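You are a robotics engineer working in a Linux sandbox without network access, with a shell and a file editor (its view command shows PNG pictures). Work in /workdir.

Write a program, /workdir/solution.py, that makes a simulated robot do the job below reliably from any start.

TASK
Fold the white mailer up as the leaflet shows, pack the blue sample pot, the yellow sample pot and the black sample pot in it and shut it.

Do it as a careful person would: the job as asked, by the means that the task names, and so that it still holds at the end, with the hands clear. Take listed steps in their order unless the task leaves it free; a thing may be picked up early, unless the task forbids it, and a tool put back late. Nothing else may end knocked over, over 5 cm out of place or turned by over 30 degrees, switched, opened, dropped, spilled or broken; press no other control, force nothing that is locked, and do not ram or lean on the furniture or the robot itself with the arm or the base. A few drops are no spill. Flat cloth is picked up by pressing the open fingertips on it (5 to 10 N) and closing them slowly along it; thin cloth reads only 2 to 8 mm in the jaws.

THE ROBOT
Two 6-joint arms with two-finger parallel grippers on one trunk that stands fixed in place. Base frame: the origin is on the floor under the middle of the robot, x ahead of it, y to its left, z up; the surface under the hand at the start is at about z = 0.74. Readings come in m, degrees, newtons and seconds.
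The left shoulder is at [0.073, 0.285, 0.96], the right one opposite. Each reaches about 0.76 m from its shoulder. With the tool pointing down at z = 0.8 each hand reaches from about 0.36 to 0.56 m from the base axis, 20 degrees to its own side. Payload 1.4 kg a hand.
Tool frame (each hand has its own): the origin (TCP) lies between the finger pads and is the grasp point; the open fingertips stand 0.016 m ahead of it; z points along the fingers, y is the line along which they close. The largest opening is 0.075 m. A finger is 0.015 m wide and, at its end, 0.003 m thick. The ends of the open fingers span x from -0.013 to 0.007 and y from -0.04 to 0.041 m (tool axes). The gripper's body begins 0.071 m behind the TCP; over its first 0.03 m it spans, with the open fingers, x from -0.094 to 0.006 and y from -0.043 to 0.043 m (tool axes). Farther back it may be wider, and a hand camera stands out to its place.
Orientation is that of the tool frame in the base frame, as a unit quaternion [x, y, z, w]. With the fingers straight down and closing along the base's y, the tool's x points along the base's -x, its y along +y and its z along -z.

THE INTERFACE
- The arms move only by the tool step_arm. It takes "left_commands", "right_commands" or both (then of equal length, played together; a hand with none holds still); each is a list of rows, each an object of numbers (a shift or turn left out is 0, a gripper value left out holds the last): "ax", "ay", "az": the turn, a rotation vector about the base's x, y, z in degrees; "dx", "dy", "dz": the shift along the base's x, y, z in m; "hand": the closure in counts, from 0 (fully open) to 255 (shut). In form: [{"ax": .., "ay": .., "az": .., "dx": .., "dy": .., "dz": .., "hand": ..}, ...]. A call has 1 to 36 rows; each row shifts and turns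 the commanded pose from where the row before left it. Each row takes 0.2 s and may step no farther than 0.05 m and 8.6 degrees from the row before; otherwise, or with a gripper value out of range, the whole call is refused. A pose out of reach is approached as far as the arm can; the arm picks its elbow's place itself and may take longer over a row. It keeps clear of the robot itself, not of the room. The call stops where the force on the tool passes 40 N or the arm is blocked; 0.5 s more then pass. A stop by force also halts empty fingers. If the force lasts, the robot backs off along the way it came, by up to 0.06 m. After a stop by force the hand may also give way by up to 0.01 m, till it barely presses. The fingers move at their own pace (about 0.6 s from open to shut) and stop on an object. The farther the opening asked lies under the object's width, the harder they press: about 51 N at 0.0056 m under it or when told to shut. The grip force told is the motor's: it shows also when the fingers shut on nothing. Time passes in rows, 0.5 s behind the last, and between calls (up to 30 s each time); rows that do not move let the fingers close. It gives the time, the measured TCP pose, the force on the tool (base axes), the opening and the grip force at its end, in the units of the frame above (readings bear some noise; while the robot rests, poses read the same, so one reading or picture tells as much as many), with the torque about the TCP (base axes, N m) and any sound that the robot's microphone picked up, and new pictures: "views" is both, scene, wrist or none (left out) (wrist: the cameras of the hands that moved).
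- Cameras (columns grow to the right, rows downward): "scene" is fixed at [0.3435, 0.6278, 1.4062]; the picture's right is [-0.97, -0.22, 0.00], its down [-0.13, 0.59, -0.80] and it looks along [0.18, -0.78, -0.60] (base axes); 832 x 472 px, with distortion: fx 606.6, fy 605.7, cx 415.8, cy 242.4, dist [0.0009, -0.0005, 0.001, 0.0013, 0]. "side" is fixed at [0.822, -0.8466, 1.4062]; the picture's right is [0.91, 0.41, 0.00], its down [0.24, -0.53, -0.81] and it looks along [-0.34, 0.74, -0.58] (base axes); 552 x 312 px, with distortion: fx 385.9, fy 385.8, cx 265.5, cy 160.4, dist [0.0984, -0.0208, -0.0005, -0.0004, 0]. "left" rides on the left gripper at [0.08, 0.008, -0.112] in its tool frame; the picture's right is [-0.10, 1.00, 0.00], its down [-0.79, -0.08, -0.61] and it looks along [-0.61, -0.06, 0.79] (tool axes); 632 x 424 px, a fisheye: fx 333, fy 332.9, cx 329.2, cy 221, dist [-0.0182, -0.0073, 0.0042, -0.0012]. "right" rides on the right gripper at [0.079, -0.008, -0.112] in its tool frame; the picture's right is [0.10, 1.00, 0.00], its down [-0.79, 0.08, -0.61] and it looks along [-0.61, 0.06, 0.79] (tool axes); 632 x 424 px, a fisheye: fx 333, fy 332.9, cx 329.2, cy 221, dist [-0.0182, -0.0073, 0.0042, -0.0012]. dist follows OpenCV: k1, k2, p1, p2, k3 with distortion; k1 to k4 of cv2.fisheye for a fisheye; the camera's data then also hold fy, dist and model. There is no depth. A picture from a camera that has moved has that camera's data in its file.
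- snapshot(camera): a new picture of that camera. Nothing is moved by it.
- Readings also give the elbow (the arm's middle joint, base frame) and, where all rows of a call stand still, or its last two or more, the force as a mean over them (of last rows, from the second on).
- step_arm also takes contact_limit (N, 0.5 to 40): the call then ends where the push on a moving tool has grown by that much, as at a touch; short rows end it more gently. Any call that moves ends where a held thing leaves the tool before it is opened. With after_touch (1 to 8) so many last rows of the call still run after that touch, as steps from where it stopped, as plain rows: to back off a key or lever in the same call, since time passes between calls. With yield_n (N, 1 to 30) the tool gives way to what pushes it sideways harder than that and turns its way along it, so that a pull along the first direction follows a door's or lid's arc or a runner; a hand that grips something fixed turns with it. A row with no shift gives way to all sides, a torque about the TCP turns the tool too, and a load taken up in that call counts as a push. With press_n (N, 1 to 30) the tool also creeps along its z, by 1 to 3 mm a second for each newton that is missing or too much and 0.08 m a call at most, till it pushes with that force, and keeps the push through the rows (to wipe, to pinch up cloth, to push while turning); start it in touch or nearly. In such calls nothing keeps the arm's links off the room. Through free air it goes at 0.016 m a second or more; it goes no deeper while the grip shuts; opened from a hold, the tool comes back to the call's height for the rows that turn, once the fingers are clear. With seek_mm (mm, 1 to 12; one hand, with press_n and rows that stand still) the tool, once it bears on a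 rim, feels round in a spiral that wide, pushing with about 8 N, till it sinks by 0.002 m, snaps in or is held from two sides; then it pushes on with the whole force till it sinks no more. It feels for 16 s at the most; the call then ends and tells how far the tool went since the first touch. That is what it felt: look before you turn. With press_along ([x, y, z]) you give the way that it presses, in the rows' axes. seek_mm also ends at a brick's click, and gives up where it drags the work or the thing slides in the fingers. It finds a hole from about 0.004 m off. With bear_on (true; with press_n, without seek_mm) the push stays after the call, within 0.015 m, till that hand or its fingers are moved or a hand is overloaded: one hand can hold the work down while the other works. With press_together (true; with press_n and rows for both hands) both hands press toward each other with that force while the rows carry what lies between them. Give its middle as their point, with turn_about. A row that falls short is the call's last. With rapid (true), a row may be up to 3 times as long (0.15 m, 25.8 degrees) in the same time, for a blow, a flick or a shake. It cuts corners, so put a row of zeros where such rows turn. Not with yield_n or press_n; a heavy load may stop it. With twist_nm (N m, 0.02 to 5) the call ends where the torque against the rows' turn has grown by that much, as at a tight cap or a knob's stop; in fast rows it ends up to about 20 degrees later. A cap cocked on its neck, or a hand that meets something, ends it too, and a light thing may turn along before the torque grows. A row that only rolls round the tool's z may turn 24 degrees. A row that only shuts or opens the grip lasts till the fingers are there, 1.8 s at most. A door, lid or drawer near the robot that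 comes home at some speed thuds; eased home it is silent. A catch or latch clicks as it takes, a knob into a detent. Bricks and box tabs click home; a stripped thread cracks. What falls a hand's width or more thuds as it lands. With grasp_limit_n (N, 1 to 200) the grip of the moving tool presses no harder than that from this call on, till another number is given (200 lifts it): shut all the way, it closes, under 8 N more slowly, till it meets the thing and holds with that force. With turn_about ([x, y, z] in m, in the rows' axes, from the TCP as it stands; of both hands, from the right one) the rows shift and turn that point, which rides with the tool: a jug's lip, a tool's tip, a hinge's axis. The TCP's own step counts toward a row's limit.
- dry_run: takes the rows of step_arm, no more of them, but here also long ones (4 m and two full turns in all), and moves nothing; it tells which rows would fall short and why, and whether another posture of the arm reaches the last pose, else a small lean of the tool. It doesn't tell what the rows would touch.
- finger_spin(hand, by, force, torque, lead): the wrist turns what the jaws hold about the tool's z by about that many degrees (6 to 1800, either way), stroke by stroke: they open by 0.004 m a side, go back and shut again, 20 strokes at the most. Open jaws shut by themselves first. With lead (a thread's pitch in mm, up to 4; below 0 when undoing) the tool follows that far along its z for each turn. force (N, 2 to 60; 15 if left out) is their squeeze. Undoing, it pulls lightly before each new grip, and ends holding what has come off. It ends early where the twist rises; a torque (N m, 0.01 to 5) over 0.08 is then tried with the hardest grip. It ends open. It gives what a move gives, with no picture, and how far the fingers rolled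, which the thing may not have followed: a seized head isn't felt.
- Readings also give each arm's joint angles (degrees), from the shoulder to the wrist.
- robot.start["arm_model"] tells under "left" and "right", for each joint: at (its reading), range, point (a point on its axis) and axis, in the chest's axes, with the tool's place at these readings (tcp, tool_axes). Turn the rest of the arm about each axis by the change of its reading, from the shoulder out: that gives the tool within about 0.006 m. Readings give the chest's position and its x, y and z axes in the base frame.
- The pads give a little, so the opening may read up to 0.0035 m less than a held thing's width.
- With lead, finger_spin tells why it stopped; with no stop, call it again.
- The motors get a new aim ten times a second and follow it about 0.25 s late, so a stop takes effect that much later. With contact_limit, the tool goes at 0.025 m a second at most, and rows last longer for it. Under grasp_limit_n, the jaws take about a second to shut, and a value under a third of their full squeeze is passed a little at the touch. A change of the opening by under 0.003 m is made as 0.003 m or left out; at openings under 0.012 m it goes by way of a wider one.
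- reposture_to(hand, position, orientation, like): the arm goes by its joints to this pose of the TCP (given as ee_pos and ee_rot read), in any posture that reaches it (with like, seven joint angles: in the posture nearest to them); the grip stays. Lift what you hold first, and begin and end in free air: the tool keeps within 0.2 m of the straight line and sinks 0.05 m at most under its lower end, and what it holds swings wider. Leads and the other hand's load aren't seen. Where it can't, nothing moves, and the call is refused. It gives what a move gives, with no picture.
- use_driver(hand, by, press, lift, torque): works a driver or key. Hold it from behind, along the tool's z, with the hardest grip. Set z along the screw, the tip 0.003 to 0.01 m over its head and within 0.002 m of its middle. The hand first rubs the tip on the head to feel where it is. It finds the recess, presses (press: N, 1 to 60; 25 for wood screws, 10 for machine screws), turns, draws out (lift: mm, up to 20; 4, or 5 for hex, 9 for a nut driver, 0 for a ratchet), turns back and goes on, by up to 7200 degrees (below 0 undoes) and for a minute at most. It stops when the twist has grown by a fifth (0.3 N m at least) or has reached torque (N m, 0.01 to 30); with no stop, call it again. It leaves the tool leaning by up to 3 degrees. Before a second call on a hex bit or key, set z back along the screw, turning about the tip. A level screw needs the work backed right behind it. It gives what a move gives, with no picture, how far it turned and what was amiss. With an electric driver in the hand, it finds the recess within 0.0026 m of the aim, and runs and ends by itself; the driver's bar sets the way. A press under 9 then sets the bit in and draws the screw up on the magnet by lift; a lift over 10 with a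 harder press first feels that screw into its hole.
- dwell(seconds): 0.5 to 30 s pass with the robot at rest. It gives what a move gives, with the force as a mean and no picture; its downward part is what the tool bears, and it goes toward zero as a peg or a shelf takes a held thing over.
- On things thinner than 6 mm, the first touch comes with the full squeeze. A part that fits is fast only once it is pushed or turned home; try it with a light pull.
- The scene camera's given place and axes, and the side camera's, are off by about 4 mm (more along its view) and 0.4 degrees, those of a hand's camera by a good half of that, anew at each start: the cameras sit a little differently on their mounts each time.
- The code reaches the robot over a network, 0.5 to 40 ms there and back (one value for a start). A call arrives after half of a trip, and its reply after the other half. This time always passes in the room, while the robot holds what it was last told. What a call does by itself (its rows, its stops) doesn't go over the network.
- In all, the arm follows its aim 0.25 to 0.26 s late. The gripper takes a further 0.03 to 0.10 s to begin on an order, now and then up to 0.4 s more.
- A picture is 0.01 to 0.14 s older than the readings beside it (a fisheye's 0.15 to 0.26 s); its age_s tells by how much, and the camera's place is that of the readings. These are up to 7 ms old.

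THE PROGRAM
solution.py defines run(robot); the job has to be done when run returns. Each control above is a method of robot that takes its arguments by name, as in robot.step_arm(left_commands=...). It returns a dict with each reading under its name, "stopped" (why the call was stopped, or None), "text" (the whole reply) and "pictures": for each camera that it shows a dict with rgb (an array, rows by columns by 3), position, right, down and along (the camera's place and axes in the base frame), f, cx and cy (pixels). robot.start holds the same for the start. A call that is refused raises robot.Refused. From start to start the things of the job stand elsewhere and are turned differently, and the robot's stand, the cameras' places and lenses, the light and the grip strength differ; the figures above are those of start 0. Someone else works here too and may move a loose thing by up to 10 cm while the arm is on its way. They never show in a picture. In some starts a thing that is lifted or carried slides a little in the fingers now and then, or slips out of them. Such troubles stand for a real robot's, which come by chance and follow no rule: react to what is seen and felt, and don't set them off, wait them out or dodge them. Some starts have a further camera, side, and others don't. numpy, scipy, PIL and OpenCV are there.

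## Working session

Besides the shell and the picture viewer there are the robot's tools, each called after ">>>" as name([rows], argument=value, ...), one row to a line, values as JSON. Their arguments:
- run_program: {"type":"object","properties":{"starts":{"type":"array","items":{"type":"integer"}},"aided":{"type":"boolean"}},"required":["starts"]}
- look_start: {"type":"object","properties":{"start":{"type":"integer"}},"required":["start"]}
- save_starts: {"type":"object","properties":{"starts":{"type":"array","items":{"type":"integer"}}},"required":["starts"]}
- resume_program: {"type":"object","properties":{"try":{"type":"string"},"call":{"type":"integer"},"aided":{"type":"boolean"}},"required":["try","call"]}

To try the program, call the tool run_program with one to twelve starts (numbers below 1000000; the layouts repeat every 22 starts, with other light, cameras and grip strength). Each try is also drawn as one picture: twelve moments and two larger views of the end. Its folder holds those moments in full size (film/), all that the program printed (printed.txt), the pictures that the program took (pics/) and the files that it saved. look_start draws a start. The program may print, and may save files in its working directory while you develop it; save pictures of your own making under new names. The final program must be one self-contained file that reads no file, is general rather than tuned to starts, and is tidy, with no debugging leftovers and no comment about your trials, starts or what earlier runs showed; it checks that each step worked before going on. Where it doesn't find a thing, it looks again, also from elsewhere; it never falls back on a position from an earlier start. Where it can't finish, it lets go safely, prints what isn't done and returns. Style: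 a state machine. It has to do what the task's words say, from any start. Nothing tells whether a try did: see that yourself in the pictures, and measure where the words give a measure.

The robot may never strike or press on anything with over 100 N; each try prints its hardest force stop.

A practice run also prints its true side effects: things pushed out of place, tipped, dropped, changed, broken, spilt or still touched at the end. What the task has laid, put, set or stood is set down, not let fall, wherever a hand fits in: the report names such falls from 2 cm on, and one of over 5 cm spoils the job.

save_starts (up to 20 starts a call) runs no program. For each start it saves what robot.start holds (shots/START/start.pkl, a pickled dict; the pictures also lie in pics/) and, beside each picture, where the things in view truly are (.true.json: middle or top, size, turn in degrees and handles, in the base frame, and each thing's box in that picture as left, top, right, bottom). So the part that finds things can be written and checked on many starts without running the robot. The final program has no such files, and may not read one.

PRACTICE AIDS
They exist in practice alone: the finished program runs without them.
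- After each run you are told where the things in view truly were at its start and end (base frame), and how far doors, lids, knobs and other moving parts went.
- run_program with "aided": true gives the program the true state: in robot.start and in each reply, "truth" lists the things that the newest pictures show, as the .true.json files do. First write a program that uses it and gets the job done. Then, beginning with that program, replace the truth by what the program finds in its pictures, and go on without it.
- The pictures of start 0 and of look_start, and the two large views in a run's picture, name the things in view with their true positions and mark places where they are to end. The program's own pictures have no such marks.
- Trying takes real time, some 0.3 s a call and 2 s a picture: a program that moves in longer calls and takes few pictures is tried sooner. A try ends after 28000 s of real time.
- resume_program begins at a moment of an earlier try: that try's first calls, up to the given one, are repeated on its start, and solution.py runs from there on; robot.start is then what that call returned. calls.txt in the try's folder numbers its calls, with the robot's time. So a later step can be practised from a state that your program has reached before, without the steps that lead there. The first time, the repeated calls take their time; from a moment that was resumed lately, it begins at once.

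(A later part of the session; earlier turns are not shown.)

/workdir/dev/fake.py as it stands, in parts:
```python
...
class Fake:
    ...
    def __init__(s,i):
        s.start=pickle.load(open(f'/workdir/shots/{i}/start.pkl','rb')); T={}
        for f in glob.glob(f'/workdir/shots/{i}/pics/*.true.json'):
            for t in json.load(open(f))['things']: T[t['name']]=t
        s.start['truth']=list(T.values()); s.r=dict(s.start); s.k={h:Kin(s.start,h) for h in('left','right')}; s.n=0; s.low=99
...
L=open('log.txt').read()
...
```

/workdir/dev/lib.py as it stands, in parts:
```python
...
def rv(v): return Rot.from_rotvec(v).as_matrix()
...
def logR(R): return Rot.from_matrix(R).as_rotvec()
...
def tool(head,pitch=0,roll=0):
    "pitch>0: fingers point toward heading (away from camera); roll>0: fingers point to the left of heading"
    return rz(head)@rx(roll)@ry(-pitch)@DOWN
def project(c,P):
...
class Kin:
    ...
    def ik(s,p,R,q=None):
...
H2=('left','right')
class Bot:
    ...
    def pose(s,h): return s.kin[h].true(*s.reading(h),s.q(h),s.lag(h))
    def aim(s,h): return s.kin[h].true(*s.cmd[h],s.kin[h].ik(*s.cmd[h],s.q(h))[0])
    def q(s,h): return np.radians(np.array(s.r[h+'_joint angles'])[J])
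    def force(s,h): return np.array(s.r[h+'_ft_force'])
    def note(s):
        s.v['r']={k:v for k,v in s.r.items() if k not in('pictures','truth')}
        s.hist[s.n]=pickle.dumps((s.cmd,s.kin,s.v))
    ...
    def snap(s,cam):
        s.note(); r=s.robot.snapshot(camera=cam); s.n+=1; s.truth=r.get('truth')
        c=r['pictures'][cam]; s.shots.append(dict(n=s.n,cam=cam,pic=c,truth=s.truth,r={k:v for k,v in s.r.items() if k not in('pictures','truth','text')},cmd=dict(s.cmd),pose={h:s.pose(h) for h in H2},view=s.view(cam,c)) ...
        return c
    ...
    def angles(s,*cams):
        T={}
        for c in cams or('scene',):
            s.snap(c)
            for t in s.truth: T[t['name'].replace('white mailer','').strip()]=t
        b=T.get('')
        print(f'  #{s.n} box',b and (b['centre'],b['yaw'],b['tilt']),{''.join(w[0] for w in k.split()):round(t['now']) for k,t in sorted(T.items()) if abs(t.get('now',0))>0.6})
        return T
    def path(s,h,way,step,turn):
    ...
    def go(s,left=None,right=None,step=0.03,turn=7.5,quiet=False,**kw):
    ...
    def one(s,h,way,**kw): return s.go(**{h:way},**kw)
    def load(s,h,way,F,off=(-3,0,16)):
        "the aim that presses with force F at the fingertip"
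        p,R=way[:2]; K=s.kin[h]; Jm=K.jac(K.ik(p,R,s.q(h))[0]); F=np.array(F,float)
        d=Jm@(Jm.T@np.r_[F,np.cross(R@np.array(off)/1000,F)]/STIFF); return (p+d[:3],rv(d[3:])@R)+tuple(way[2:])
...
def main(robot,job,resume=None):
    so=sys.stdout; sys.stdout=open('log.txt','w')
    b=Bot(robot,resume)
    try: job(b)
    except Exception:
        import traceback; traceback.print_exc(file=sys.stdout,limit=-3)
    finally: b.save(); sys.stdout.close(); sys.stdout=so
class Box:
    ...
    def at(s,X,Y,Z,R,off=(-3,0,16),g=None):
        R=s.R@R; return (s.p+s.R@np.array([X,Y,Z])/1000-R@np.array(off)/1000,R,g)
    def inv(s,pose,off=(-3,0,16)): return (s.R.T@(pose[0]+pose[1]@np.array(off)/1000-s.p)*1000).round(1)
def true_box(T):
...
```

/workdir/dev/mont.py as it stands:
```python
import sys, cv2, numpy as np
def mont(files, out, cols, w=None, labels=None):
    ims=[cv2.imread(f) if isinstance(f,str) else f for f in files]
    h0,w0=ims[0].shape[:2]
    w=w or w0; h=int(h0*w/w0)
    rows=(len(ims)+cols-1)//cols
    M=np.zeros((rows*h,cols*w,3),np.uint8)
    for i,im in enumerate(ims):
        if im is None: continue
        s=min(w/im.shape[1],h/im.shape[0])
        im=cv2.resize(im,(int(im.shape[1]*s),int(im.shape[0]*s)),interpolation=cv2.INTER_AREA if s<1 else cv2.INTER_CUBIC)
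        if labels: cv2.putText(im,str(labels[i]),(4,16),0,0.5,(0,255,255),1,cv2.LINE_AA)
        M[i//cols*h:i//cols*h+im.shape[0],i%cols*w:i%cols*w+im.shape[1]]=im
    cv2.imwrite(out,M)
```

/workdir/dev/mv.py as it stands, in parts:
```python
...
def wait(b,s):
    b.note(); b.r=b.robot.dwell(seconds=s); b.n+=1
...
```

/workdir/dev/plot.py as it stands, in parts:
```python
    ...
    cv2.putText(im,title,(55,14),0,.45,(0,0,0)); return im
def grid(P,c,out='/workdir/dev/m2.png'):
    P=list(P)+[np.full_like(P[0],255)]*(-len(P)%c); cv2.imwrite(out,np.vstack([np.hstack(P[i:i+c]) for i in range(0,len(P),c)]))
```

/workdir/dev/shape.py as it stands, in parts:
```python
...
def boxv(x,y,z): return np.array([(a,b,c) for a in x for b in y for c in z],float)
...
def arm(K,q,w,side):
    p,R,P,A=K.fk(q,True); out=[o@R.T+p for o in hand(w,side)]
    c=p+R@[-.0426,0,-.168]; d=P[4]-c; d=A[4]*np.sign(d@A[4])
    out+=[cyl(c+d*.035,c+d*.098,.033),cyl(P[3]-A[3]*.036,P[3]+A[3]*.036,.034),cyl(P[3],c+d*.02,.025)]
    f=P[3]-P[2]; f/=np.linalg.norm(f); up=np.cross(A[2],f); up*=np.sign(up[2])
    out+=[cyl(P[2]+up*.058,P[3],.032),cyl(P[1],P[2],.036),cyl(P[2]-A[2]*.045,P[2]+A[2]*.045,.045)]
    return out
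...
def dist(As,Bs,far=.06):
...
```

```bash
cd /workdir; python3 dev/v.py -c 4 -w 380
```

```text
/workdir/runs/024_start4
#76 l (38 47 15) e=(3 1 1) F=(-5 1 2) w=0.0 r (-129 -40 20) e=(2 0 3) F=(0 -0 1) w=0.0
#77 l (37 45 3) e=(40 -15 50) F=(-3 2 16) w=0.0 r (-130 -38 5) e=(2 1 7) F=(-1 -2 7) w=0.0
#78 r (-124 -41 5) e=(-18 -4 -4) F=(-5 -2 2) w=0.0
#79 r (-93 -38 46) e=(-3 -2 -4) F=(-2 -0 -1) w=0.0
  #80 box ([0.429, -0.022, 0.741], -104.0, 0) {'fw': 1}
  #82 box ([0.429, -0.022, 0.741], -104.0, 0) {'fw': 1}
  #84 box ([0.429, -0.022, 0.741], -104.0, 0) {'fw': 1}
  #86 box ([0.429, -0.022, 0.741], -104.0, 0) {'fw': 1}
  #88 box ([0.429, -0.022, 0.741], -104.0, 0) {'fw': 1}
  #90 box ([0.429, -0.022, 0.741], -104.0, 0) {'fw': 1}
  #92 box ([0.429, -0.022, 0.741], -104.0, 0) {'fw': 1}
  #94 box ([0.429, -0.022, 0.741], -104.0, 0) {'fw': 1}
  #96 box ([0.429, -0.022, 0.741], -104.0, 0) {'fw': 1}
  #98 box ([0.429, -0.022, 0.741], -104.0, 0) {'fw': 1}
  #100 box ([0.429, -0.022, 0.741], -104.0, 0) {'fw': 1}
#101 r (-22 -41 8) e=(-2 -1 0) F=(0 2 1) w=0.0
  #103 box ([0.429, -0.022, 0.741], -104.0, 0) {'fw': 1}
#104 r (-134 -41 39) e=(0 -1 -1) F=(4 5 -2) w=0.0
  #105 box ([0.429, -0.022, 0.741], -104.0, 0) {'fw': 1}
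  #107 box ([0.429, -0.022, 0.741], -104.0, 0) {'fw': 1}
  #110 box ([0.429, -0.023, 0.741], -104.0, 0) {'fw': 1}
```

```bash
cd /workdir; cat > solution.py <<'E'
import sys; sys.path.insert(0,'/workdir/dev')
from lib import *
from mv import *
def run(robot): main(robot,job,resume=('023_start4',75))
def job(b):
    B=b.v['B']
    H=tool(-65,28); L=tool(90,20,-6); y=-55; o=(-3,-37.5,16)
    o=(-3,37.5*np.sign(L[0,1]*-1),16)
    b.go(left=[B.at(40,65,90,H,g=255),B.at(40,65,14,H)],right=[B.at(-132,y,90,L,o,g=0),B.at(-132,y,16,L,o)])
    b.go(left=[B.at(40,65,3,H),b.load('left',B.at(40,65,3,H),[0,0,-12])],right=[B.at(-132,y,-3,L,o)],step=.005)
    print(B.inv(b.pose('right'),o)); z=B.inv(b.pose('right'),o)[2]
    ld=lambda X,Z,fx,fz: b.load('right',B.at(X,y,Z,L,o),B.R@[fx,0,fz],o)
    b.one('right',[ld(-128,z,0,-1),ld(-124,z,4,-1)],step=0.008); print(B.inv(b.pose('right'),o)); b.snap('right')
    for T in([3,6,10],[17,24,32,40]):
        b.one('right',[ld(-61.5-63*np.cos(t),z+63*np.sin(t),4*np.cos(t)+np.sin(t),np.cos(t)-2*np.sin(t)) for t in np.radians(T)]); print(B.inv(b.pose('right'),o))
        b.angles('side')
    def arc(t,r=42): 
        t=np.radians(t); return B.at(-61.5-r*np.cos(t)-2*np.sin(t),y,z+r*np.sin(t)-3*np.cos(t),L,o)
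    for top in(90,120,150,170,180):
        b.one('right',[arc(t) for t in range(60,top+1,10)],quiet=True); b.angles('side')
        b.one('right',[arc(t) for t in range(top,39,-10)]+[B.at(-135,y,40,L,o)],quiet=True); b.angles('side')
    b.one('right',[arc(t) for t in range(60,181,10)]); wait(b,20); b.angles('side')
    b.one('right',[arc(t) for t in range(180,39,-10)]+[B.at(-135,y,40,L,o)]); b.angles('side')
    wait(b,30); b.angles('side')
    wait(b,30); wait(b,30); b.angles('side')
E
python3 dev/fake.py 4
```

```text
calls 113 ok
```

>>> resume_program(try="023_start4", call=75, aided=true)

```text
start 4: the program ran to its end; ended at 262 s after 38 calls; force stops 0; side effects: sample box is still touched; picture: runs/025_start4/film.png
truly, at the start (base frame, m): white mailer middle [0.427, -0.021, 0.741], turned -105.0 degrees; blue sample pot middle [0.575, 0.373, 0.752], turned 164.0 degrees; white mailer inside top [0.431, -0.022, 0.743], turned -105.0 degrees; yellow sample pot middle [0.455, -0.353, 0.752], turned 140.0 degrees; black sample pot middle [0.515, -0.263, 0.752], turned 137.0 degrees; white mailer right inner wall middle [0.377, -0.209, 0.741], turned to 0.0 degrees (shut 90.0, open 0.0); white mailer right wall top middle [0.386, -0.176, 0.741], turned to 0.0 degrees (shut 90.0, open 0.0); white mailer left front ear middle [0.369, 0.116, 0.741], turned to -0.0 degrees (shut 90.0, open 0.0); white mailer right outer wall middle [0.395, -0.142, 0.741], turned to 0.0 degrees (shut 90.0, open 0.0); white mailer right front ear middle [0.308, -0.111, 0.741], turned to -0.0 degrees (shut 90.0, open 0.0); white mailer front wall middle [0.338, 0.003, 0.741], turned to 0.0 degrees (shut 90.0, open 0.0); white mailer right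 back ear middle [0.486, -0.158, 0.741], turned to 0.0 degrees (shut 90.0, open 0.0); white mailer left outer wall middle [0.459, 0.1, 0.741], turned to 0.0 degrees (shut 90.0, open 0.0); white mailer left wall top middle [0.468, 0.133, 0.741], turned to 0.0 degrees (shut 90.0, open 0.0); white mailer left inner wall middle [0.477, 0.166, 0.741], turned to 0.0 degrees (shut 90.0, open 0.0); white mailer back wall middle [0.517, -0.045, 0.741], turned to -0.0 degrees (shut 90.0, open 0.0)
truly, at the end (base frame, m): white mailer middle [0.429, -0.022, 0.741], turned -104.0 degrees; blue sample pot middle [0.575, 0.373, 0.752], turned 164.0 degrees; white mailer inside top [0.432, -0.023, 0.743], turned -104.0 degrees; yellow sample pot middle [0.455, -0.353, 0.752], turned 140.0 degrees; black sample pot middle [0.515, -0.263, 0.752], turned 137.0 degrees; white mailer left outer wall middle [0.459, 0.099, 0.742], turned to 0.0 degrees (shut 90.0, open 0.0); white mailer left back ear middle [0.546, 0.069, 0.742], turned to 0.0 degrees (shut 90.0, open 0.0); white mailer right front ear middle [0.311, -0.113, 0.742], turned to -0.0 degrees (shut 90.0, open 0.0); white mailer front wall middle [0.339, 0.001, 0.742], turned to -0.0 degrees (shut 90.0, open 0.0); white mailer left wall top middle [0.468, 0.133, 0.742], turned to -0.0 degrees (shut 90.0, open 0.0); white mailer back wall middle [0.519, -0.045, 0.741], turned to 0.0 degrees (shut 90.0, open 0.0); white mailer left inner wall middle [0.476, 0.166, 0.742], turned to -0.0 degrees (shut 90.0, open 0.0); white mailer right outer wall middle [0.398, -0.143, 0.742], turned to 0.0 degrees (shut 90.0, open 0.0); white mailer left front ear middle [0.369, 0.114, 0.741], turned to 0.0 degrees (shut 90.0, open 0.0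); white mailer left lid wing middle [0.634, 0.034, 0.741], turned to 0.0 degrees (shut 90.0, open 0.0); white mailer right wall top middle [0.389, -0.177, 0.742], turned to -0.0 degrees (shut 90.0, open 0.0)
truly, parts that move: white mailer right inner wall turns from 90 (shut) to 0 (open) degrees: 0 at the start, 0 to 0 on the way, -0 at the end; white mailer right wall top turns from 90 (shut) to 0 (open) degrees: 0 at the start, 0 to 0 on the way, -0 at the end; white mailer left front ear turns from 90 (shut) to 0 (open) degrees: -0 at the start, -0 to -0 on the way, 0 at the end; white mailer right outer wall turns from 90 (shut) to 0 (open) degrees: 0 at the start, 0 to 0 on the way, 0 at the end; white mailer right front ear turns from 90 (shut) to 0 (open) degrees: -0 at the start, -0 to -0 on the way, -0 at the end; white mailer front wall turns from 90 (shut) to 0 (open) degrees: 0 at the start, 0 to 0 on the way, -0 at the end; white mailer right back ear turns from 90 (shut) to 0 (open) degrees: 0 at the start, 0 to 0 on the way, 0 at the end; white mailer left outer wall turns from 90 (shut) to 0 (open) degrees: 0 at the start, 0 to 0 on the way, 0 at the end
```

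```bash
cd /workdir; python3 dev/v.py -c 4 -w 380
```

```text
/workdir/runs/025_start4
#76 l (42 66 15) e=(2 1 1) F=(-5 1 3) w=0.0 r (-92 -54 23) e=(2 1 3) F=(1 -0 1) w=75.1
#77 l (41 65 4) e=(43 -15 52) F=(-2 1 16) w=0.0 r (-93 -54 4) e=(1 0 3) F=(-0 1 1) w=75.1
[-130.3  -54.2   -0.4]
#78 r (-90 -58 3) e=(-25 -7 -6) F=(-8 -2 1) w=75.1
[-127.5  -57.6   -1.2]
#80 r (-80 -57 12) e=(-18 -10 -12) F=(1 1 -4) w=75.1
[-117.5  -56.4    6.8]
  #81 box ([0.428, -0.022, 0.741], -104.0, 0) {}
#82 r (-54 -50 47) e=(-4 0 -3) F=(-0 1 -2) w=75.1
[-90.9 -48.9  40.3]
  #83 box ([0.428, -0.022, 0.741], -104.0, 0) {}
  #85 box ([0.428, -0.022, 0.741], -104.0, 0) {}
  #87 box ([0.428, -0.022, 0.741], -104.0, 0) {}
  #89 box ([0.428, -0.022, 0.741], -104.0, 0) {}
  #91 box ([0.428, -0.022, 0.741], -104.0, 0) {}
  #93 box ([0.428, -0.022, 0.741], -104.0, 0) {}
  #95 box ([0.428, -0.022, 0.741], -104.0, 0) {}
  #97 box ([0.428, -0.022, 0.741], -104.0, 0) {}
  #99 box ([0.428, -0.022, 0.741], -104.0, 0) {}
  #101 box ([0.428, -0.022, 0.741], -104.0, 0) {}
  #103 box ([0.428, -0.022, 0.741], -104.0, 0) {}
#104 r (16 -57 10) e=(-1 -2 3) F=(-3 -1 4) w=75.1
  #106 box ([0.428, -0.022, 0.741], -104.0, 0) {}
#107 r (-97 -54 44) e=(1 1 -0) F=(2 3 -1) w=75.1
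  #108 box ([0.428, -0.022, 0.741], -104.0, 0) {}
  #110 box ([0.428, -0.022, 0.741], -104.0, 0) {}
  #113 box ([0.429, -0.022, 0.741], -104.0, 0) {}
```

```bash
cd /workdir; python3 - <<'E'
import pickle,cv2,numpy as np
S=pickle.load(open('runs/025_start4/shots.pkl','rb'))
a=S[0]['pic']['rgb'][...,::-1]; c=cv2.resize(a[120:240,360:520],None,fx=4,fy=4,interpolation=cv2.INTER_CUBIC)
cv2.imwrite('dev/m1.png',np.hstack([cv2.resize(a,(716,480)),c]))
E
cat runs/009_start2/solution.py
```

```text
import sys; sys.path.insert(0,'/workdir/dev')
from lib import *
def run(robot): main(robot,job)
def job(b):
    B=Box(.3222,.0644,-86.8)
    RL=tool(-20,0,-25); lo=(-3,-39,16)
    b.go(left=[B.at(0,45,25,RL,g=255)])
    b.go(left=[B.at(0,45,-10,RL)],contact_limit=6)
    b.go(left=[(None,)]*3,press_n=14,press_along=[0,0,-1],bear_on=True)
    for roll,push in((6,10),(20,16)):
        print('roll',roll)
        RR=tool(0,0,roll)
        b.go(right=[B.at(0,-234,60,RR,lo,0),B.at(0,-234,15,RR,lo,0)])
        b.go(right=[B.at(0,-234,-10,RR,lo)],contact_limit=6); z=B.inv(b.pose('right'),lo)[2]; print(B.inv(b.pose('right'),lo))
        for Y,Z in((-223+push,0),(-223+push,4),(-222+push,9),(-220+push,20)):
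            b.go(right=[B.at(0,Y,z+Z,RR,lo)],step=.004); print(B.inv(b.pose('right'),lo)); T=b.angles('right'); print(b.pose('left')[0],b.force('left'))
        if any(t.get('now',0)>3 for t in T.values()): break
```

View /workdir/dev/m1.png

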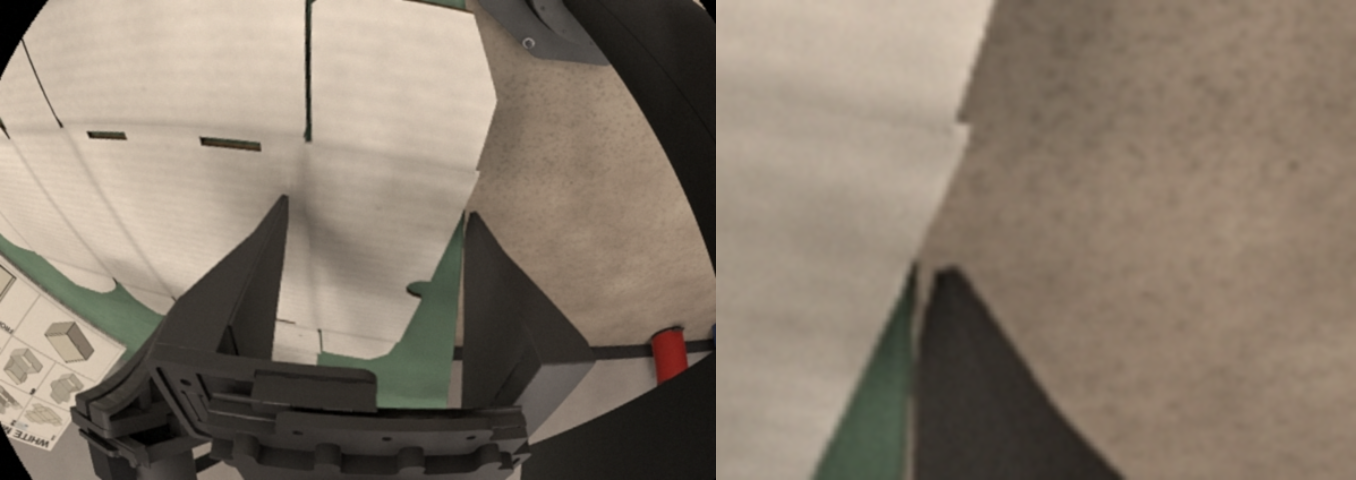

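```bash
cd /workdir; cat > dev/t.py <<'E'
import sys; sys.path.insert(0,'/workdir/dev')
from lib import *
import json,glob
ims=[]
xs=np.arange(.95,.1,-.0035); ys=np.arange(.55,-.55,-.0035); P=np.stack(np.broadcast_arrays(xs[:,None],ys[None],.74),-1)
for i in range(22):
    st=pickle.load(open(f'shots/{i}/start.pkl','rb')); L=[]
    for k in('scene','side'):
        c=st['pictures'][k]; q=project(c,P).astype(np.float32); L.append(cv2.remap(c['rgb'][...,::-1].copy(),q[...,0],q[...,1],cv2.INTER_LINEAR).astype(float))
    sc=[(a[...,1]-a[...,2]+.15*a.min(-1))+ -100*(a.max(-1)==0) for a in L]; im=np.where((sc[0]>sc[1])[...,None],L[0],L[1]).astype(np.uint8)
    for x in np.arange(.2,.95,.1): r=int((.95-x)/.0035); im[r,::4]=(0,0,255)
    for y in np.arange(-.4,.5,.2): r=int((.55-y)/.0035); im[::4,r]=(0,0,255)
    cv2.putText(im,str(i),(3,16),0,.6,(0,255,255),2); ims.append(im)
ims+=[0*im]*2
cv2.imwrite('dev/m1.png',np.vstack([np.hstack(ims[i:i+6]) for i in range(0,24,6)]))
E
python3 dev/t.py
```

```text
(no output)
```

View /workdir/dev/m1.png

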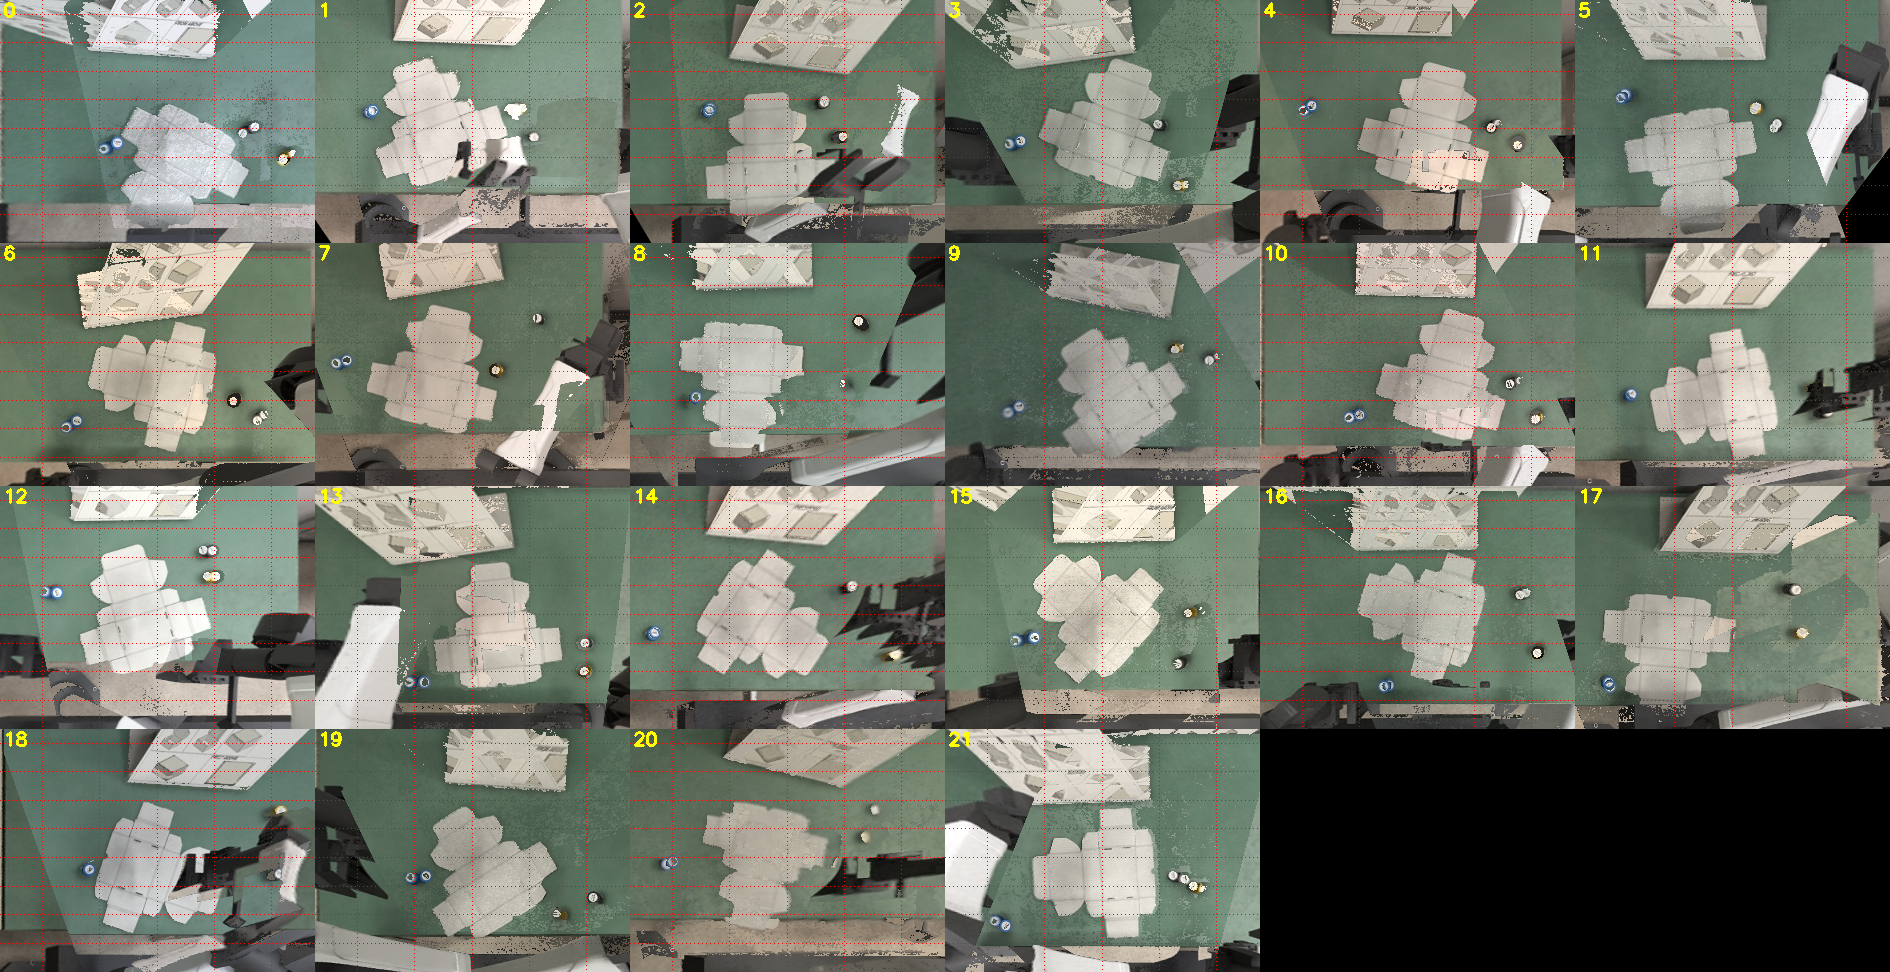

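```bash
cd /workdir; cat > solution.py <<'E'
import sys; sys.path.insert(0,'/workdir/dev')
from lib import *
from mv import *
def run(robot): main(robot,job,resume=('023_start4',75))
def job(b):
    B=b.v['B']; h='left'
    H=tool(75,28); L=tool(-90,20,6); y=55
    o=(-3,37.5*np.sign(L[0,1]*-1),16)
    b.go(right=[B.at(40,-65,90,H,g=255),B.at(40,-65,14,H)],left=[B.at(-132,y,90,L,o,g=0),B.at(-132,y,16,L,o)])
    b.go(right=[B.at(40,-65,3,H),b.load('right',B.at(40,-65,3,H),[0,0,-12])],left=[B.at(-132,y,-4,L,o)],step=.005)
    print(B.inv(b.pose(h),o)); z=B.inv(b.pose(h),o)[2]
    ld=lambda X,Z,fx,fz: b.load(h,B.at(X,y,Z,L,o),B.R@[fx,0,fz],o)
    b.one(h,[ld(-128,z,0,-1),ld(-124,z,4,-1)],step=0.008); print(B.inv(b.pose(h),o)); b.snap(h)
    for T in([3,6,10],[17,24,32,40]):
        b.one(h,[ld(-61.5-63*np.cos(t),z+63*np.sin(t),4*np.cos(t)+np.sin(t),np.cos(t)-2*np.sin(t)) for t in np.radians(T)]); print(B.inv(b.pose(h),o))
        b.angles('side')
    def arc(t,r=42): 
        t=np.radians(t); return B.at(-61.5-r*np.cos(t)-2*np.sin(t),y,z+r*np.sin(t)-3*np.cos(t),L,o)
    for top in(90,120,150,170,180):
        b.one(h,[arc(t) for t in range(60,top+1,10)],quiet=True); b.angles('side')
        b.one(h,[arc(t) for t in range(top,39,-10)]+[B.at(-135,y,40,L,o)],quiet=True); b.angles('side')
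    b.one(h,[arc(t) for t in range(60,181,10)]); wait(b,20); b.angles('side')
    b.one(h,[arc(t) for t in range(180,39,-10)]+[B.at(-135,y,40,L,o)]); b.angles('side')
    wait(b,30); b.angles('side')
    wait(b,30); wait(b,30); b.angles('side')
E
python3 dev/fake.py 4
```

```text
calls 113 ok
```

>>> resume_program(try="023_start4", call=75, aided=true)

```text
start 4: the program ran to its end; ended at 262 s after 38 calls; force stops 0; side effects: sample box is still touched; picture: runs/026_start4/film.png
truly, at the start (base frame, m): white mailer middle [0.427, -0.021, 0.741], turned -105.0 degrees; blue sample pot middle [0.575, 0.373, 0.752], turned 164.0 degrees; white mailer inside top [0.431, -0.022, 0.743], turned -105.0 degrees; yellow sample pot middle [0.455, -0.353, 0.752], turned 140.0 degrees; black sample pot middle [0.515, -0.263, 0.752], turned 137.0 degrees; white mailer right inner wall middle [0.377, -0.209, 0.741], turned to 0.0 degrees (shut 90.0, open 0.0); white mailer right wall top middle [0.386, -0.176, 0.741], turned to 0.0 degrees (shut 90.0, open 0.0); white mailer left front ear middle [0.369, 0.116, 0.741], turned to -0.0 degrees (shut 90.0, open 0.0); white mailer right outer wall middle [0.395, -0.142, 0.741], turned to 0.0 degrees (shut 90.0, open 0.0); white mailer right front ear middle [0.308, -0.111, 0.741], turned to -0.0 degrees (shut 90.0, open 0.0); white mailer front wall middle [0.338, 0.003, 0.741], turned to 0.0 degrees (shut 90.0, open 0.0); white mailer right back ear middle [0.486, -0.158, 0.741], turned to 0.0 degrees (shut 90.0, open 0.0); white mailer left outer wall middle [0.459, 0.1, 0.741], turned to 0.0 degrees (shut 90.0, open 0.0); white mailer left wall top middle [0.468, 0.133, 0.741], turned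 to 0.0 degrees (shut 90.0, open 0.0); white mailer left inner wall middle [0.477, 0.166, 0.741], turned to 0.0 degrees (shut 90.0, open 0.0); white mailer back wall middle [0.517, -0.045, 0.741], turned to -0.0 degrees (shut 90.0, open 0.0)
truly, at the end (base frame, m): white mailer middle [0.432, -0.02, 0.741], turned -107.0 degrees; blue sample pot middle [0.575, 0.373, 0.752], turned 164.0 degrees; white mailer inside top [0.436, -0.021, 0.743], turned -107.0 degrees; yellow sample pot middle [0.455, -0.353, 0.752], turned 140.0 degrees; black sample pot middle [0.515, -0.263, 0.752], turned 137.0 degrees; white mailer right outer wall middle [0.395, -0.139, 0.742], turned to 0.0 degrees (shut 90.0, open 0.0); white mailer right back ear middle [0.485, -0.159, 0.742], turned to 0.1 degrees (shut 90.0, open 0.0); white mailer front wall middle [0.343, 0.007, 0.742], turned to 0.9 degrees (shut 90.0, open 0.0); white mailer left front ear middle [0.378, 0.119, 0.742], turned to -0.0 degrees (shut 90.0, open 0.0); white mailer right wall top middle [0.385, -0.173, 0.742], turned to -0.0 degrees (shut 90.0, open 0.0); white mailer back wall middle [0.521, -0.047, 0.741], turned to 0.0 degrees (shut 90.0, open 0.0); white mailer right inner wall middle [0.375, -0.205, 0.742], turned to -0.0 degrees (shut 90.0, open 0.0); white mailer left outer wall middle [0.468, 0.1, 0.742], turned to -0.0 degrees (shut 90.0, open 0.0); white mailer right front ear middle [0.31, -0.105, 0.742], turned to -0.0 degrees (shut 90.0, open 0.0); white mailer right lid wing middle [0.579, -0.174, 0.741], turned to 0.0 degrees (shut 90.0, open 0.0); white mailer left wall top middle [0.478, 0.133, 0.742], turned to -0.0 degrees (shut 90.0, open 0.0)
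truly, parts that move: white mailer right inner wall turns from 90 (shut) to 0 (open) degrees: 0 at the start, 0 to 0 on the way, -0 at the end; white mailer right wall top turns from 90 (shut) to 0 (open) degrees: 0 at the start, 0 to 0 on the way, -0 at the end; white mailer left front ear turns from 90 (shut) to 0 (open) degrees: -0 at the start, -0 to -0 on the way, -0 at the end; white mailer right outer wall turns from 90 (shut) to 0 (open) degrees: 0 at the start, 0 to 0 on the way, 0 at the end; white mailer right front ear turns from 90 (shut) to 0 (open) degrees: -0 at the start, -0 to -0 on the way, -0 at the end; white mailer front wall turns from 90 (shut) to 0 (open) degrees: 0 at the start, 0 to 1.1 on the way, 0.9 at the end; white mailer right back ear turns from 90 (shut) to 0 (open) degrees: 0 at the start, 0 to 0.1 on the way, 0.1 at the end; white mailer left outer wall turns from 90 (shut) to 0 (open) degrees: 0 at the start, 0 to 0 on the way, -0 at the end
```

```bash
cd /workdir; python3 dev/v.py -c 4 -w 380
```

```text
/workdir/runs/026_start4
#76 l (-92 55 20) e=(2 -0 0) F=(1 1 3) w=75.1 r (42 -66 18) e=(2 -1 3) F=(-0 -1 1) w=0.0
#77 l (-92 53 7) e=(3 -2 7) F=(-0 1 4) w=75.1 r (41 -65 5) e=(35 33 46) F=(-2 -1 18) w=0.0
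[-129.    52.9    3.1]
#78 l (-83 54 8) e=(-28 4 -8) F=(-2 2 -0) w=75.1
[-120.6   54.4    3.6]
#80 l (-65 50 20) e=(-14 2 -11) F=(-1 -1 -2) w=75.1
[-101.9   50.1   13.8]
  #81 box ([0.431, -0.02, 0.741], -107.0, 0) {'fw': 1}
#82 l (-44 49 54) e=(-2 -2 -3) F=(-4 0 0) w=75.1
[-80.8  49.1  45.9]
  #83 box ([0.431, -0.02, 0.741], -107.0, 0) {'fw': 1}
  #85 box ([0.431, -0.02, 0.741], -107.0, 0) {'fw': 1}
  #87 box ([0.431, -0.02, 0.741], -107.0, 0) {'fw': 1}
  #89 box ([0.431, -0.02, 0.741], -107.0, 0) {'fw': 1}
  #91 box ([0.431, -0.02, 0.741], -107.0, 0) {'fw': 1}
  #93 box ([0.431, -0.02, 0.741], -107.0, 0) {'fw': 1}
  #95 box ([0.431, -0.02, 0.741], -107.0, 0) {'fw': 1}
  #97 box ([0.431, -0.02, 0.741], -107.0, 0) {'fw': 1}
  #99 box ([0.431, -0.02, 0.741], -107.0, 0) {'fw': 1}
  #101 box ([0.431, -0.02, 0.741], -107.0, 0) {'fw': 1}
  #103 box ([0.431, -0.02, 0.741], -107.0, 0) {'fw': 1}
#104 l (18 52 13) e=(0 -2 3) F=(-2 -1 -0) w=75.1
  #106 box ([0.431, -0.02, 0.741], -107.0, 0) {'fw': 1}
#107 l (-98 53 43) e=(1 -2 -0) F=(5 -1 -2) w=75.1
  #108 box ([0.431, -0.02, 0.741], -107.0, 0) {'fw': 1}
  #110 box ([0.431, -0.02, 0.741], -107.0, 0) {'fw': 1}
  #113 box ([0.432, -0.02, 0.741], -107.0, 0) {'fw': 1}
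```

```bash
cd /workdir; cat >> dev/mv.py <<'E'
def drag(b,B,T,pts=((0,120),(0,-120)),N=5):
    R={'left':tool(-45,10),'right':tool(45,10)}; P=dict(zip(H2,pts))
    def at(C,h,Z): return Box(*(C.p+C.R@np.r_[P[h],0]/1000)[:2],-90).at(0,0,Z,R[h],g=255)
    b.go(**{h:[at(B,h,70),at(B,h,15)] for h in H2},quiet=True)
    b.go(**{h:[at(B,h,3),b.load(h,at(B,h,3),[0,0,-N])] for h in H2},step=.005)
    p0={h:b.pose(h)[0]-at(B,h,3)[0] for h in H2}; a=logR(T.R@B.R.T)[2]; y0=np.degrees(np.arctan2(B.R[1,0],B.R[0,0]))-90
    Cs=[Box(*(B.p+(T.p-B.p)*t)[:2],y0+np.degrees(a)*t) for t in np.linspace(0,1,8)[1:]]
    b.go(**{h:[b.load(h,at(C,h,3),[0,0,-N]) for C in Cs] for h in H2},step=.01)
    for k in range(2):
        e={h:(at(T,h,3)[0]+p0[h]-b.pose(h)[0])*[1,1,0] for h in H2}; print(e)
        b.go(**{h:[(b.aim(h)[0]+e[h],)] for h in H2},step=.005)
    b.go(**{h:[b.pose(h),at(T,h,20),at(T,h,70)] for h in H2},step=.015)
def found(b):
    T=[]
    for c in('scene','side'): b.snap(c); T+=b.truth
    B=b.v['B']=true_box(T); print('box',B.p,np.degrees(np.arctan2(B.R[1,0],B.R[0,0])).round(1)); return B
E
cat > solution.py <<'E'
import sys; sys.path.insert(0,'/workdir/dev')
from lib import *
from mv import *
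def run(robot): main(robot,job,resume=('023_start4',75))
def job(b):
    B=b.v['B']; drag(b,B,Box(.432,0,-90)); B=found(b); print('PLACED',b.n)
    h='left'; y=50; H=tool(90,25); 
    oh=(-3,0,16)
    b.go(right=[B.at(20,0,90,H,g=0),B.at(20,0,14,H)],left=[B.at(-135,y,90,tool(-90,0,6),g=0)],quiet=True)
    b.go(right=[B.at(20,0,4,H),b.load('right',B.at(20,0,4,H),[0,0,-14])],step=.005)
    for pitch,roll,F in((0,6,3),(0,6,3),(0,0,5),(0,12,5),(10,6,7)):
        L=tool(-90,pitch,roll); o=(-3,37.5*np.sign(L[0,1]*-1),16); print('---',pitch,roll,F)
        B=true_box(b.truth+found(b).__dict__.get('x',[])) if 0 else found(b)
        b.one(h,[B.at(-133,y,50,L,o,g=0),B.at(-133,y,14,L,o),B.at(-133,y,-5,L,o)+(.005,)],quiet=True); x,_,z=B.inv(b.pose(h),o); print(x,z)
        ld=lambda X,Z,fx,fz: b.load(h,B.at(X,y,Z,L,o),B.R@[fx,0,fz],o)
        b.one(h,[ld(-126,z,0,-2),ld(-124,z,F*.7,-2)],step=0.008,quiet=True); print(B.inv(b.pose(h),o),b.force(h))
        for dz in(0,2,4,7):
            b.one(h,[ld(-124,z+dz,F*.7,0)],quiet=True); b.snap(h); print('  ',dz,B.inv(b.pose(h),o),b.force(h),[t['now'] for t in b.truth if 'front wall' in t['name']])
        b.one(h,[B.at(-140,y,12,L,o),B.at(-140,y,50,L,o)],quiet=True); b.angles(h)
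E
python3 dev/fake.py 4;  python3 - <<'E'
import sys; sys.path.insert(0,'/workdir/dev')
from shape import *
st=pickle.load(open('/workdir/shots/4/start.pkl','rb')); K={h:Kin(st,h) for h in('left','right')}
B=Box(.432,0,-90); H=tool(90,25); L=tool(-90,0,6)
ql=K['left'].ik(*B.at(-96,50,3,L)[:2]); qr=K['right'].ik(*B.at(20,0,3,H)[:2]); print(dist(arm(K['left'],ql[0],0.075,'left'),arm(K['right'],qr[0],0.075,'right')))
H=tool(45,25);qr=K['right'].ik(*B.at(35,0,3,H)[:2]); print(dist(arm(K['left'],ql[0],0.075,'left'),arm(K['right'],qr[0],0.075,'right')))
H=tool(0,10,25);qr=K['right'].ik(*B.at(35,0,3,H)[:2]); print(dist(arm(K['left'],ql[0],0.075,'left'),arm(K['right'],qr[0],0.0,'right')))
E
```

```text
calls 155 ok
(np.float64(0.00023598074954529118), 3, 3)
(0.0, 12, 9)
(0.0, 8, 11)
```

```bash
cd /workdir; cat > dev/box.py <<'E'
"the mailer as hinged panels; X to the lid, Y left, mm"
from lib import *
EAR=[(64.8,90),(122.6,90),(120.4,122),(107.7,146),(68.5,146),(64.8,142)]
WING=[(127,82),(237.5,82),(218.7,134.6),(178,134.6),(150,117),(140,108),(134,100),(129,90)]
rect=lambda x0,x1,y0,y1:[(x0,y0),(x1,y0),(x1,y1),(x0,y1)]
PAN={'base':(None,None,None,rect(-61.5,61.5,-93.2,93.2)),
 'fw':('base',(-61.5,0),(0,1),rect(-124.3,-61.5,-90,90)),'bw':('base',(61.5,0),(0,-1),rect(61.5,124.5,-90,90)),
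 'l':('bw',(124.5,0),(0,-1),rect(124.5,244,-82,82)),
 'tf':('l',(244,0),(0,-1),[(244,-76.7),(280,-76.7),(296,-70),(300.7,-56),(300.7,56),(296,70),(280,76.7),(244,76.7)])}
for s,m in(('l',1),('r',-1)):
    M=lambda P,k=1:[(k*x,m*y) for x,y in P]
    PAN[s+'fe']=('fw',(0,90*m),(m,0),M(EAR,-1)); PAN[s+'be']=('bw',(0,90*m),(m,0),M(EAR)); PAN[s+'lw']=('l',(0,82*m),(m,0),M(WING))
    PAN[s+'ow']=('base',(0,93.2*m),(m,0),M(rect(-63,63,93.2,156.2))); PAN[s+'wt']=(s+'ow',(0,156.2*m),(m,0),M(rect(-59.2,59.2,156.2,163.1)))
    PAN[s+'iw']=(s+'wt',(0,163.1*m),(m,0),M([(-59.2,163.1),(59.2,163.1),(56.3,223),(43,226),(-43,226),(-56.3,223)]))
def frames(A):
    T={}
    for k,(par,c,ax,_) in PAN.items():
        if par is None: T[k]=(np.eye(3),np.zeros(3)); continue
        R,t=T[par]; c=np.r_[c,1.5]; Q=rv(np.r_[ax,0]*np.radians(A.get(k,0))); T[k]=(R@Q,t+R@(c-Q@c))
    return T
def pt(A,k,x,y,z=1.5):
    R,t=frames(A)[k]; return R@[x,y,z]+t
def panels(A,B):
    T=frames(A); return {k:(np.array([(x,y,z) for z in(0,3) for x,y in P[3]])@T[k][0].T+T[k][1])@B.R.T/1000+B.p for k,P in PAN.items()}
E
cat > dev/plan.py <<'E'
import sys; sys.path.insert(0,'/workdir/dev')
from shape import *
from box import *
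import itertools
st=pickle.load(open('/workdir/shots/4/start.pkl','rb')); K={h:Kin(st,h) for h in H2}
B=Box(.432,0,-90)
BODY=[boxv((-.2,.13),(-.42,.42),(.82,.92))]
def body(h,way,w=0):
    "pieces, joint margin"
    q,e,m=K[h].ik(*way[:2]); return arm(K[h],q,w/1000,h),(m if e<1e-4 else -e*1000)
def fin(R,w,side):
    "offset of the pad tip of the finger that lies toward side (box axes)"
    return (-3,np.sign(R[:,1]@side)*w/2,16)
def report(L=None,R=None,A=None,skip=(),B=B):
    out=[];S={}
    for h,x in zip(H2,(L,R)):
        if x is None: continue
        S[h],m=body(h,*x); o=f'{h[0]}: j{m:.0f} body{dist(S[h][:13],BODY)[0]*1000:.0f} tab{min(p[:,2].min() for p in S[h][8:])*1000-740:.0f}'
        if A is not None:
            d={k:dist(S[h],[P],.012) for k,P in panels(A,B).items() if k not in skip}; o+=' '+' '.join(f'{k}:{v[0]*1000:.0f}/{v[1]}' for k,v in d.items() if v[1] is not None)
        out.append(o)
    if len(S)==2: d=dist(*S.values()); out.append(f'hh{d[0]*1000:.0f} {d[1:]}')
    return ' | '.join(out)
def draw(L=None,R=None,A={},eye=(-.6,-.3,.5),size=420,span=.5,B=B,c=None):
    e=np.array(eye,float); e/=np.linalg.norm(e); r=np.cross([0,0,1],e) if abs(e[2])<.999 else np.array([0,-1.,0]); r/=np.linalg.norm(r); u=np.cross(e,r); c=B.p+[0,0,.06] if c is None else c
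    items=[(P,(235,235,235) if k!='base' else (200,220,235)) for k,P in panels(A,B).items()]
    for h,x,col in zip(H2,(L,R),((220,140,90),(90,140,230))):
        if x is not None: items+=[(P,col) for P in body(h,*x)[0][:15]]
    im=np.full((size,size,3),(90,130,90),np.uint8); zb=np.full((size,size),-9.); yy,xx=np.mgrid[:size,:size]; k=size/span
    for P,col in items:
        Q=np.c_[(P-c)@r*k+size/2,size/2-(P-c)@u*k,(P-c)@e*k]; H=ConvexHull(Q,qhull_options='QJ')
        for s,eq in zip(H.simplices,H.equations):
            if eq[2]<=1e-3: continue
            m=np.zeros((size,size),np.uint8); cv2.fillConvexPoly(m,(Q[s,:2]*16).astype(np.int32),1,8,4); i=np.nonzero(m)
            z=np.clip(-(eq[0]*i[1]+eq[1]*i[0]+eq[3])/eq[2],Q[s,2].min(),Q[s,2].max())/k; ok=z>zb[i]; i=(i[0][ok],i[1][ok]); zb[i]=z[ok]; im[i]=np.array(col)*(.62+.38*(eq[:3]@[.35,-.6,.72]))
    return im
def show(ims,c=4):
    ims=list(ims)+[0*ims[0]]*(-len(ims)%c); cv2.imwrite('/workdir/dev/m2.png',np.vstack([np.hstack(ims[i:i+c]) for i in range(0,len(ims),c)]))
E
cat > dev/t.py <<'E'
from plan import *
L=tool(-90,0,6); l=(B.at(-130,60,0,L,fin(L,75,[-1,0,0])),75)
for hd,p,r,X,Y in((90,25,0,20,-20),(90,35,0,25,-20),(100,35,0,25,-10),(120,30,-20,25,0),(0,20,25,45,0),(90,40,0,25,0)):
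    H=tool(hd,p,r); print(hd,p,r,X,Y,report(l,(B.at(X,Y,3,H),75)))
H=tool(90,35); r=(B.at(25,-20,3,H),75)
show([draw(l,r,{'fw':40,'bw':70,'lbe':60,'row':60,'rwt':30},e) for e in((-.6,-.3,.5),(0,0,1),(1,0,.2))],3)
E
cd dev; python3 t.py
```

```text
90 25 0 20 -20 l: j57 body60 tab85 | r: j56 body60 tab72 | hh0 (3, 3)
90 35 0 25 -20 l: j57 body60 tab85 | r: j57 body60 tab47 | hh2 (3, 2)
100 35 0 25 -10 l: j57 body60 tab85 | r: j50 body60 tab47 | hh2 (3, 2)
120 30 -20 25 0 l: j57 body60 tab85 | r: j29 body60 tab54 | hh0 (3, 8)
0 20 25 45 0 l: j57 body60 tab85 | r: j69 body60 tab55 | hh4 (8, 11)
90 40 0 25 0 l: j57 body60 tab85 | r: j54 body60 tab35 | hh2 (3, 3)
```

View /workdir/dev/m2.png

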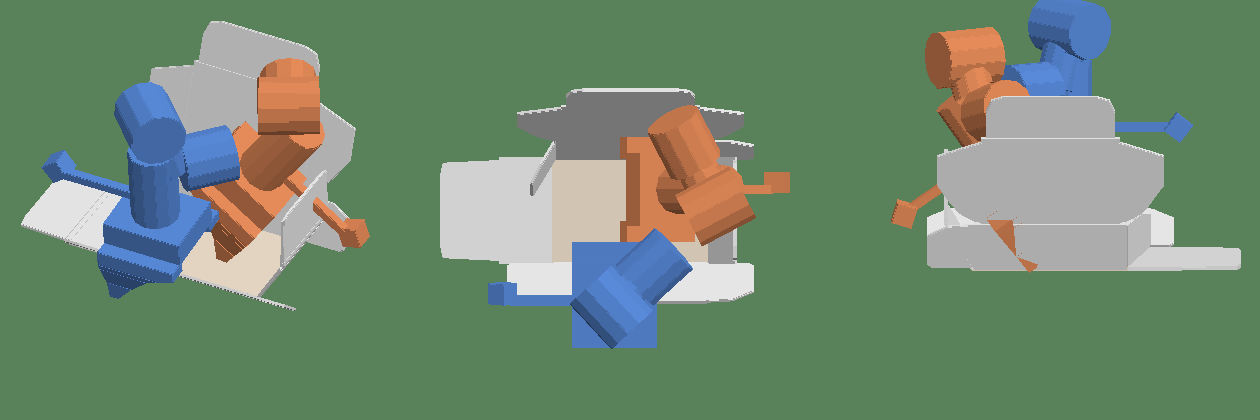

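```bash
cd /workdir; sed -i 's/B.at(20,0,/B.at(55,-10,/g; s/y=50; H=tool(90,25)/y=55; H=tool(90,30)/' solution.py; cat > dev/t.py <<'E'
from plan import *
for p,r in((0,6),(0,0),(0,12)):
  L=tool(-90,p,r); l=(B.at(-124,55,0,L,fin(L,75,[-1,0,0])),75); print(report(l,(B.at(55,-10,3,tool(90,30)),75)))
E
cd dev; python3 t.py; cd ..; python3 dev/fake.py 4
```

```text
l: j56 body60 tab85 | r: j54 body60 tab60 | hh26 (3, 3)
l: j49 body60 tab86 | r: j54 body60 tab60 | hh18 (12, 13)
l: j62 body60 tab83 | r: j54 body60 tab60 | hh34 (3, 3)
calls 155 ok
```

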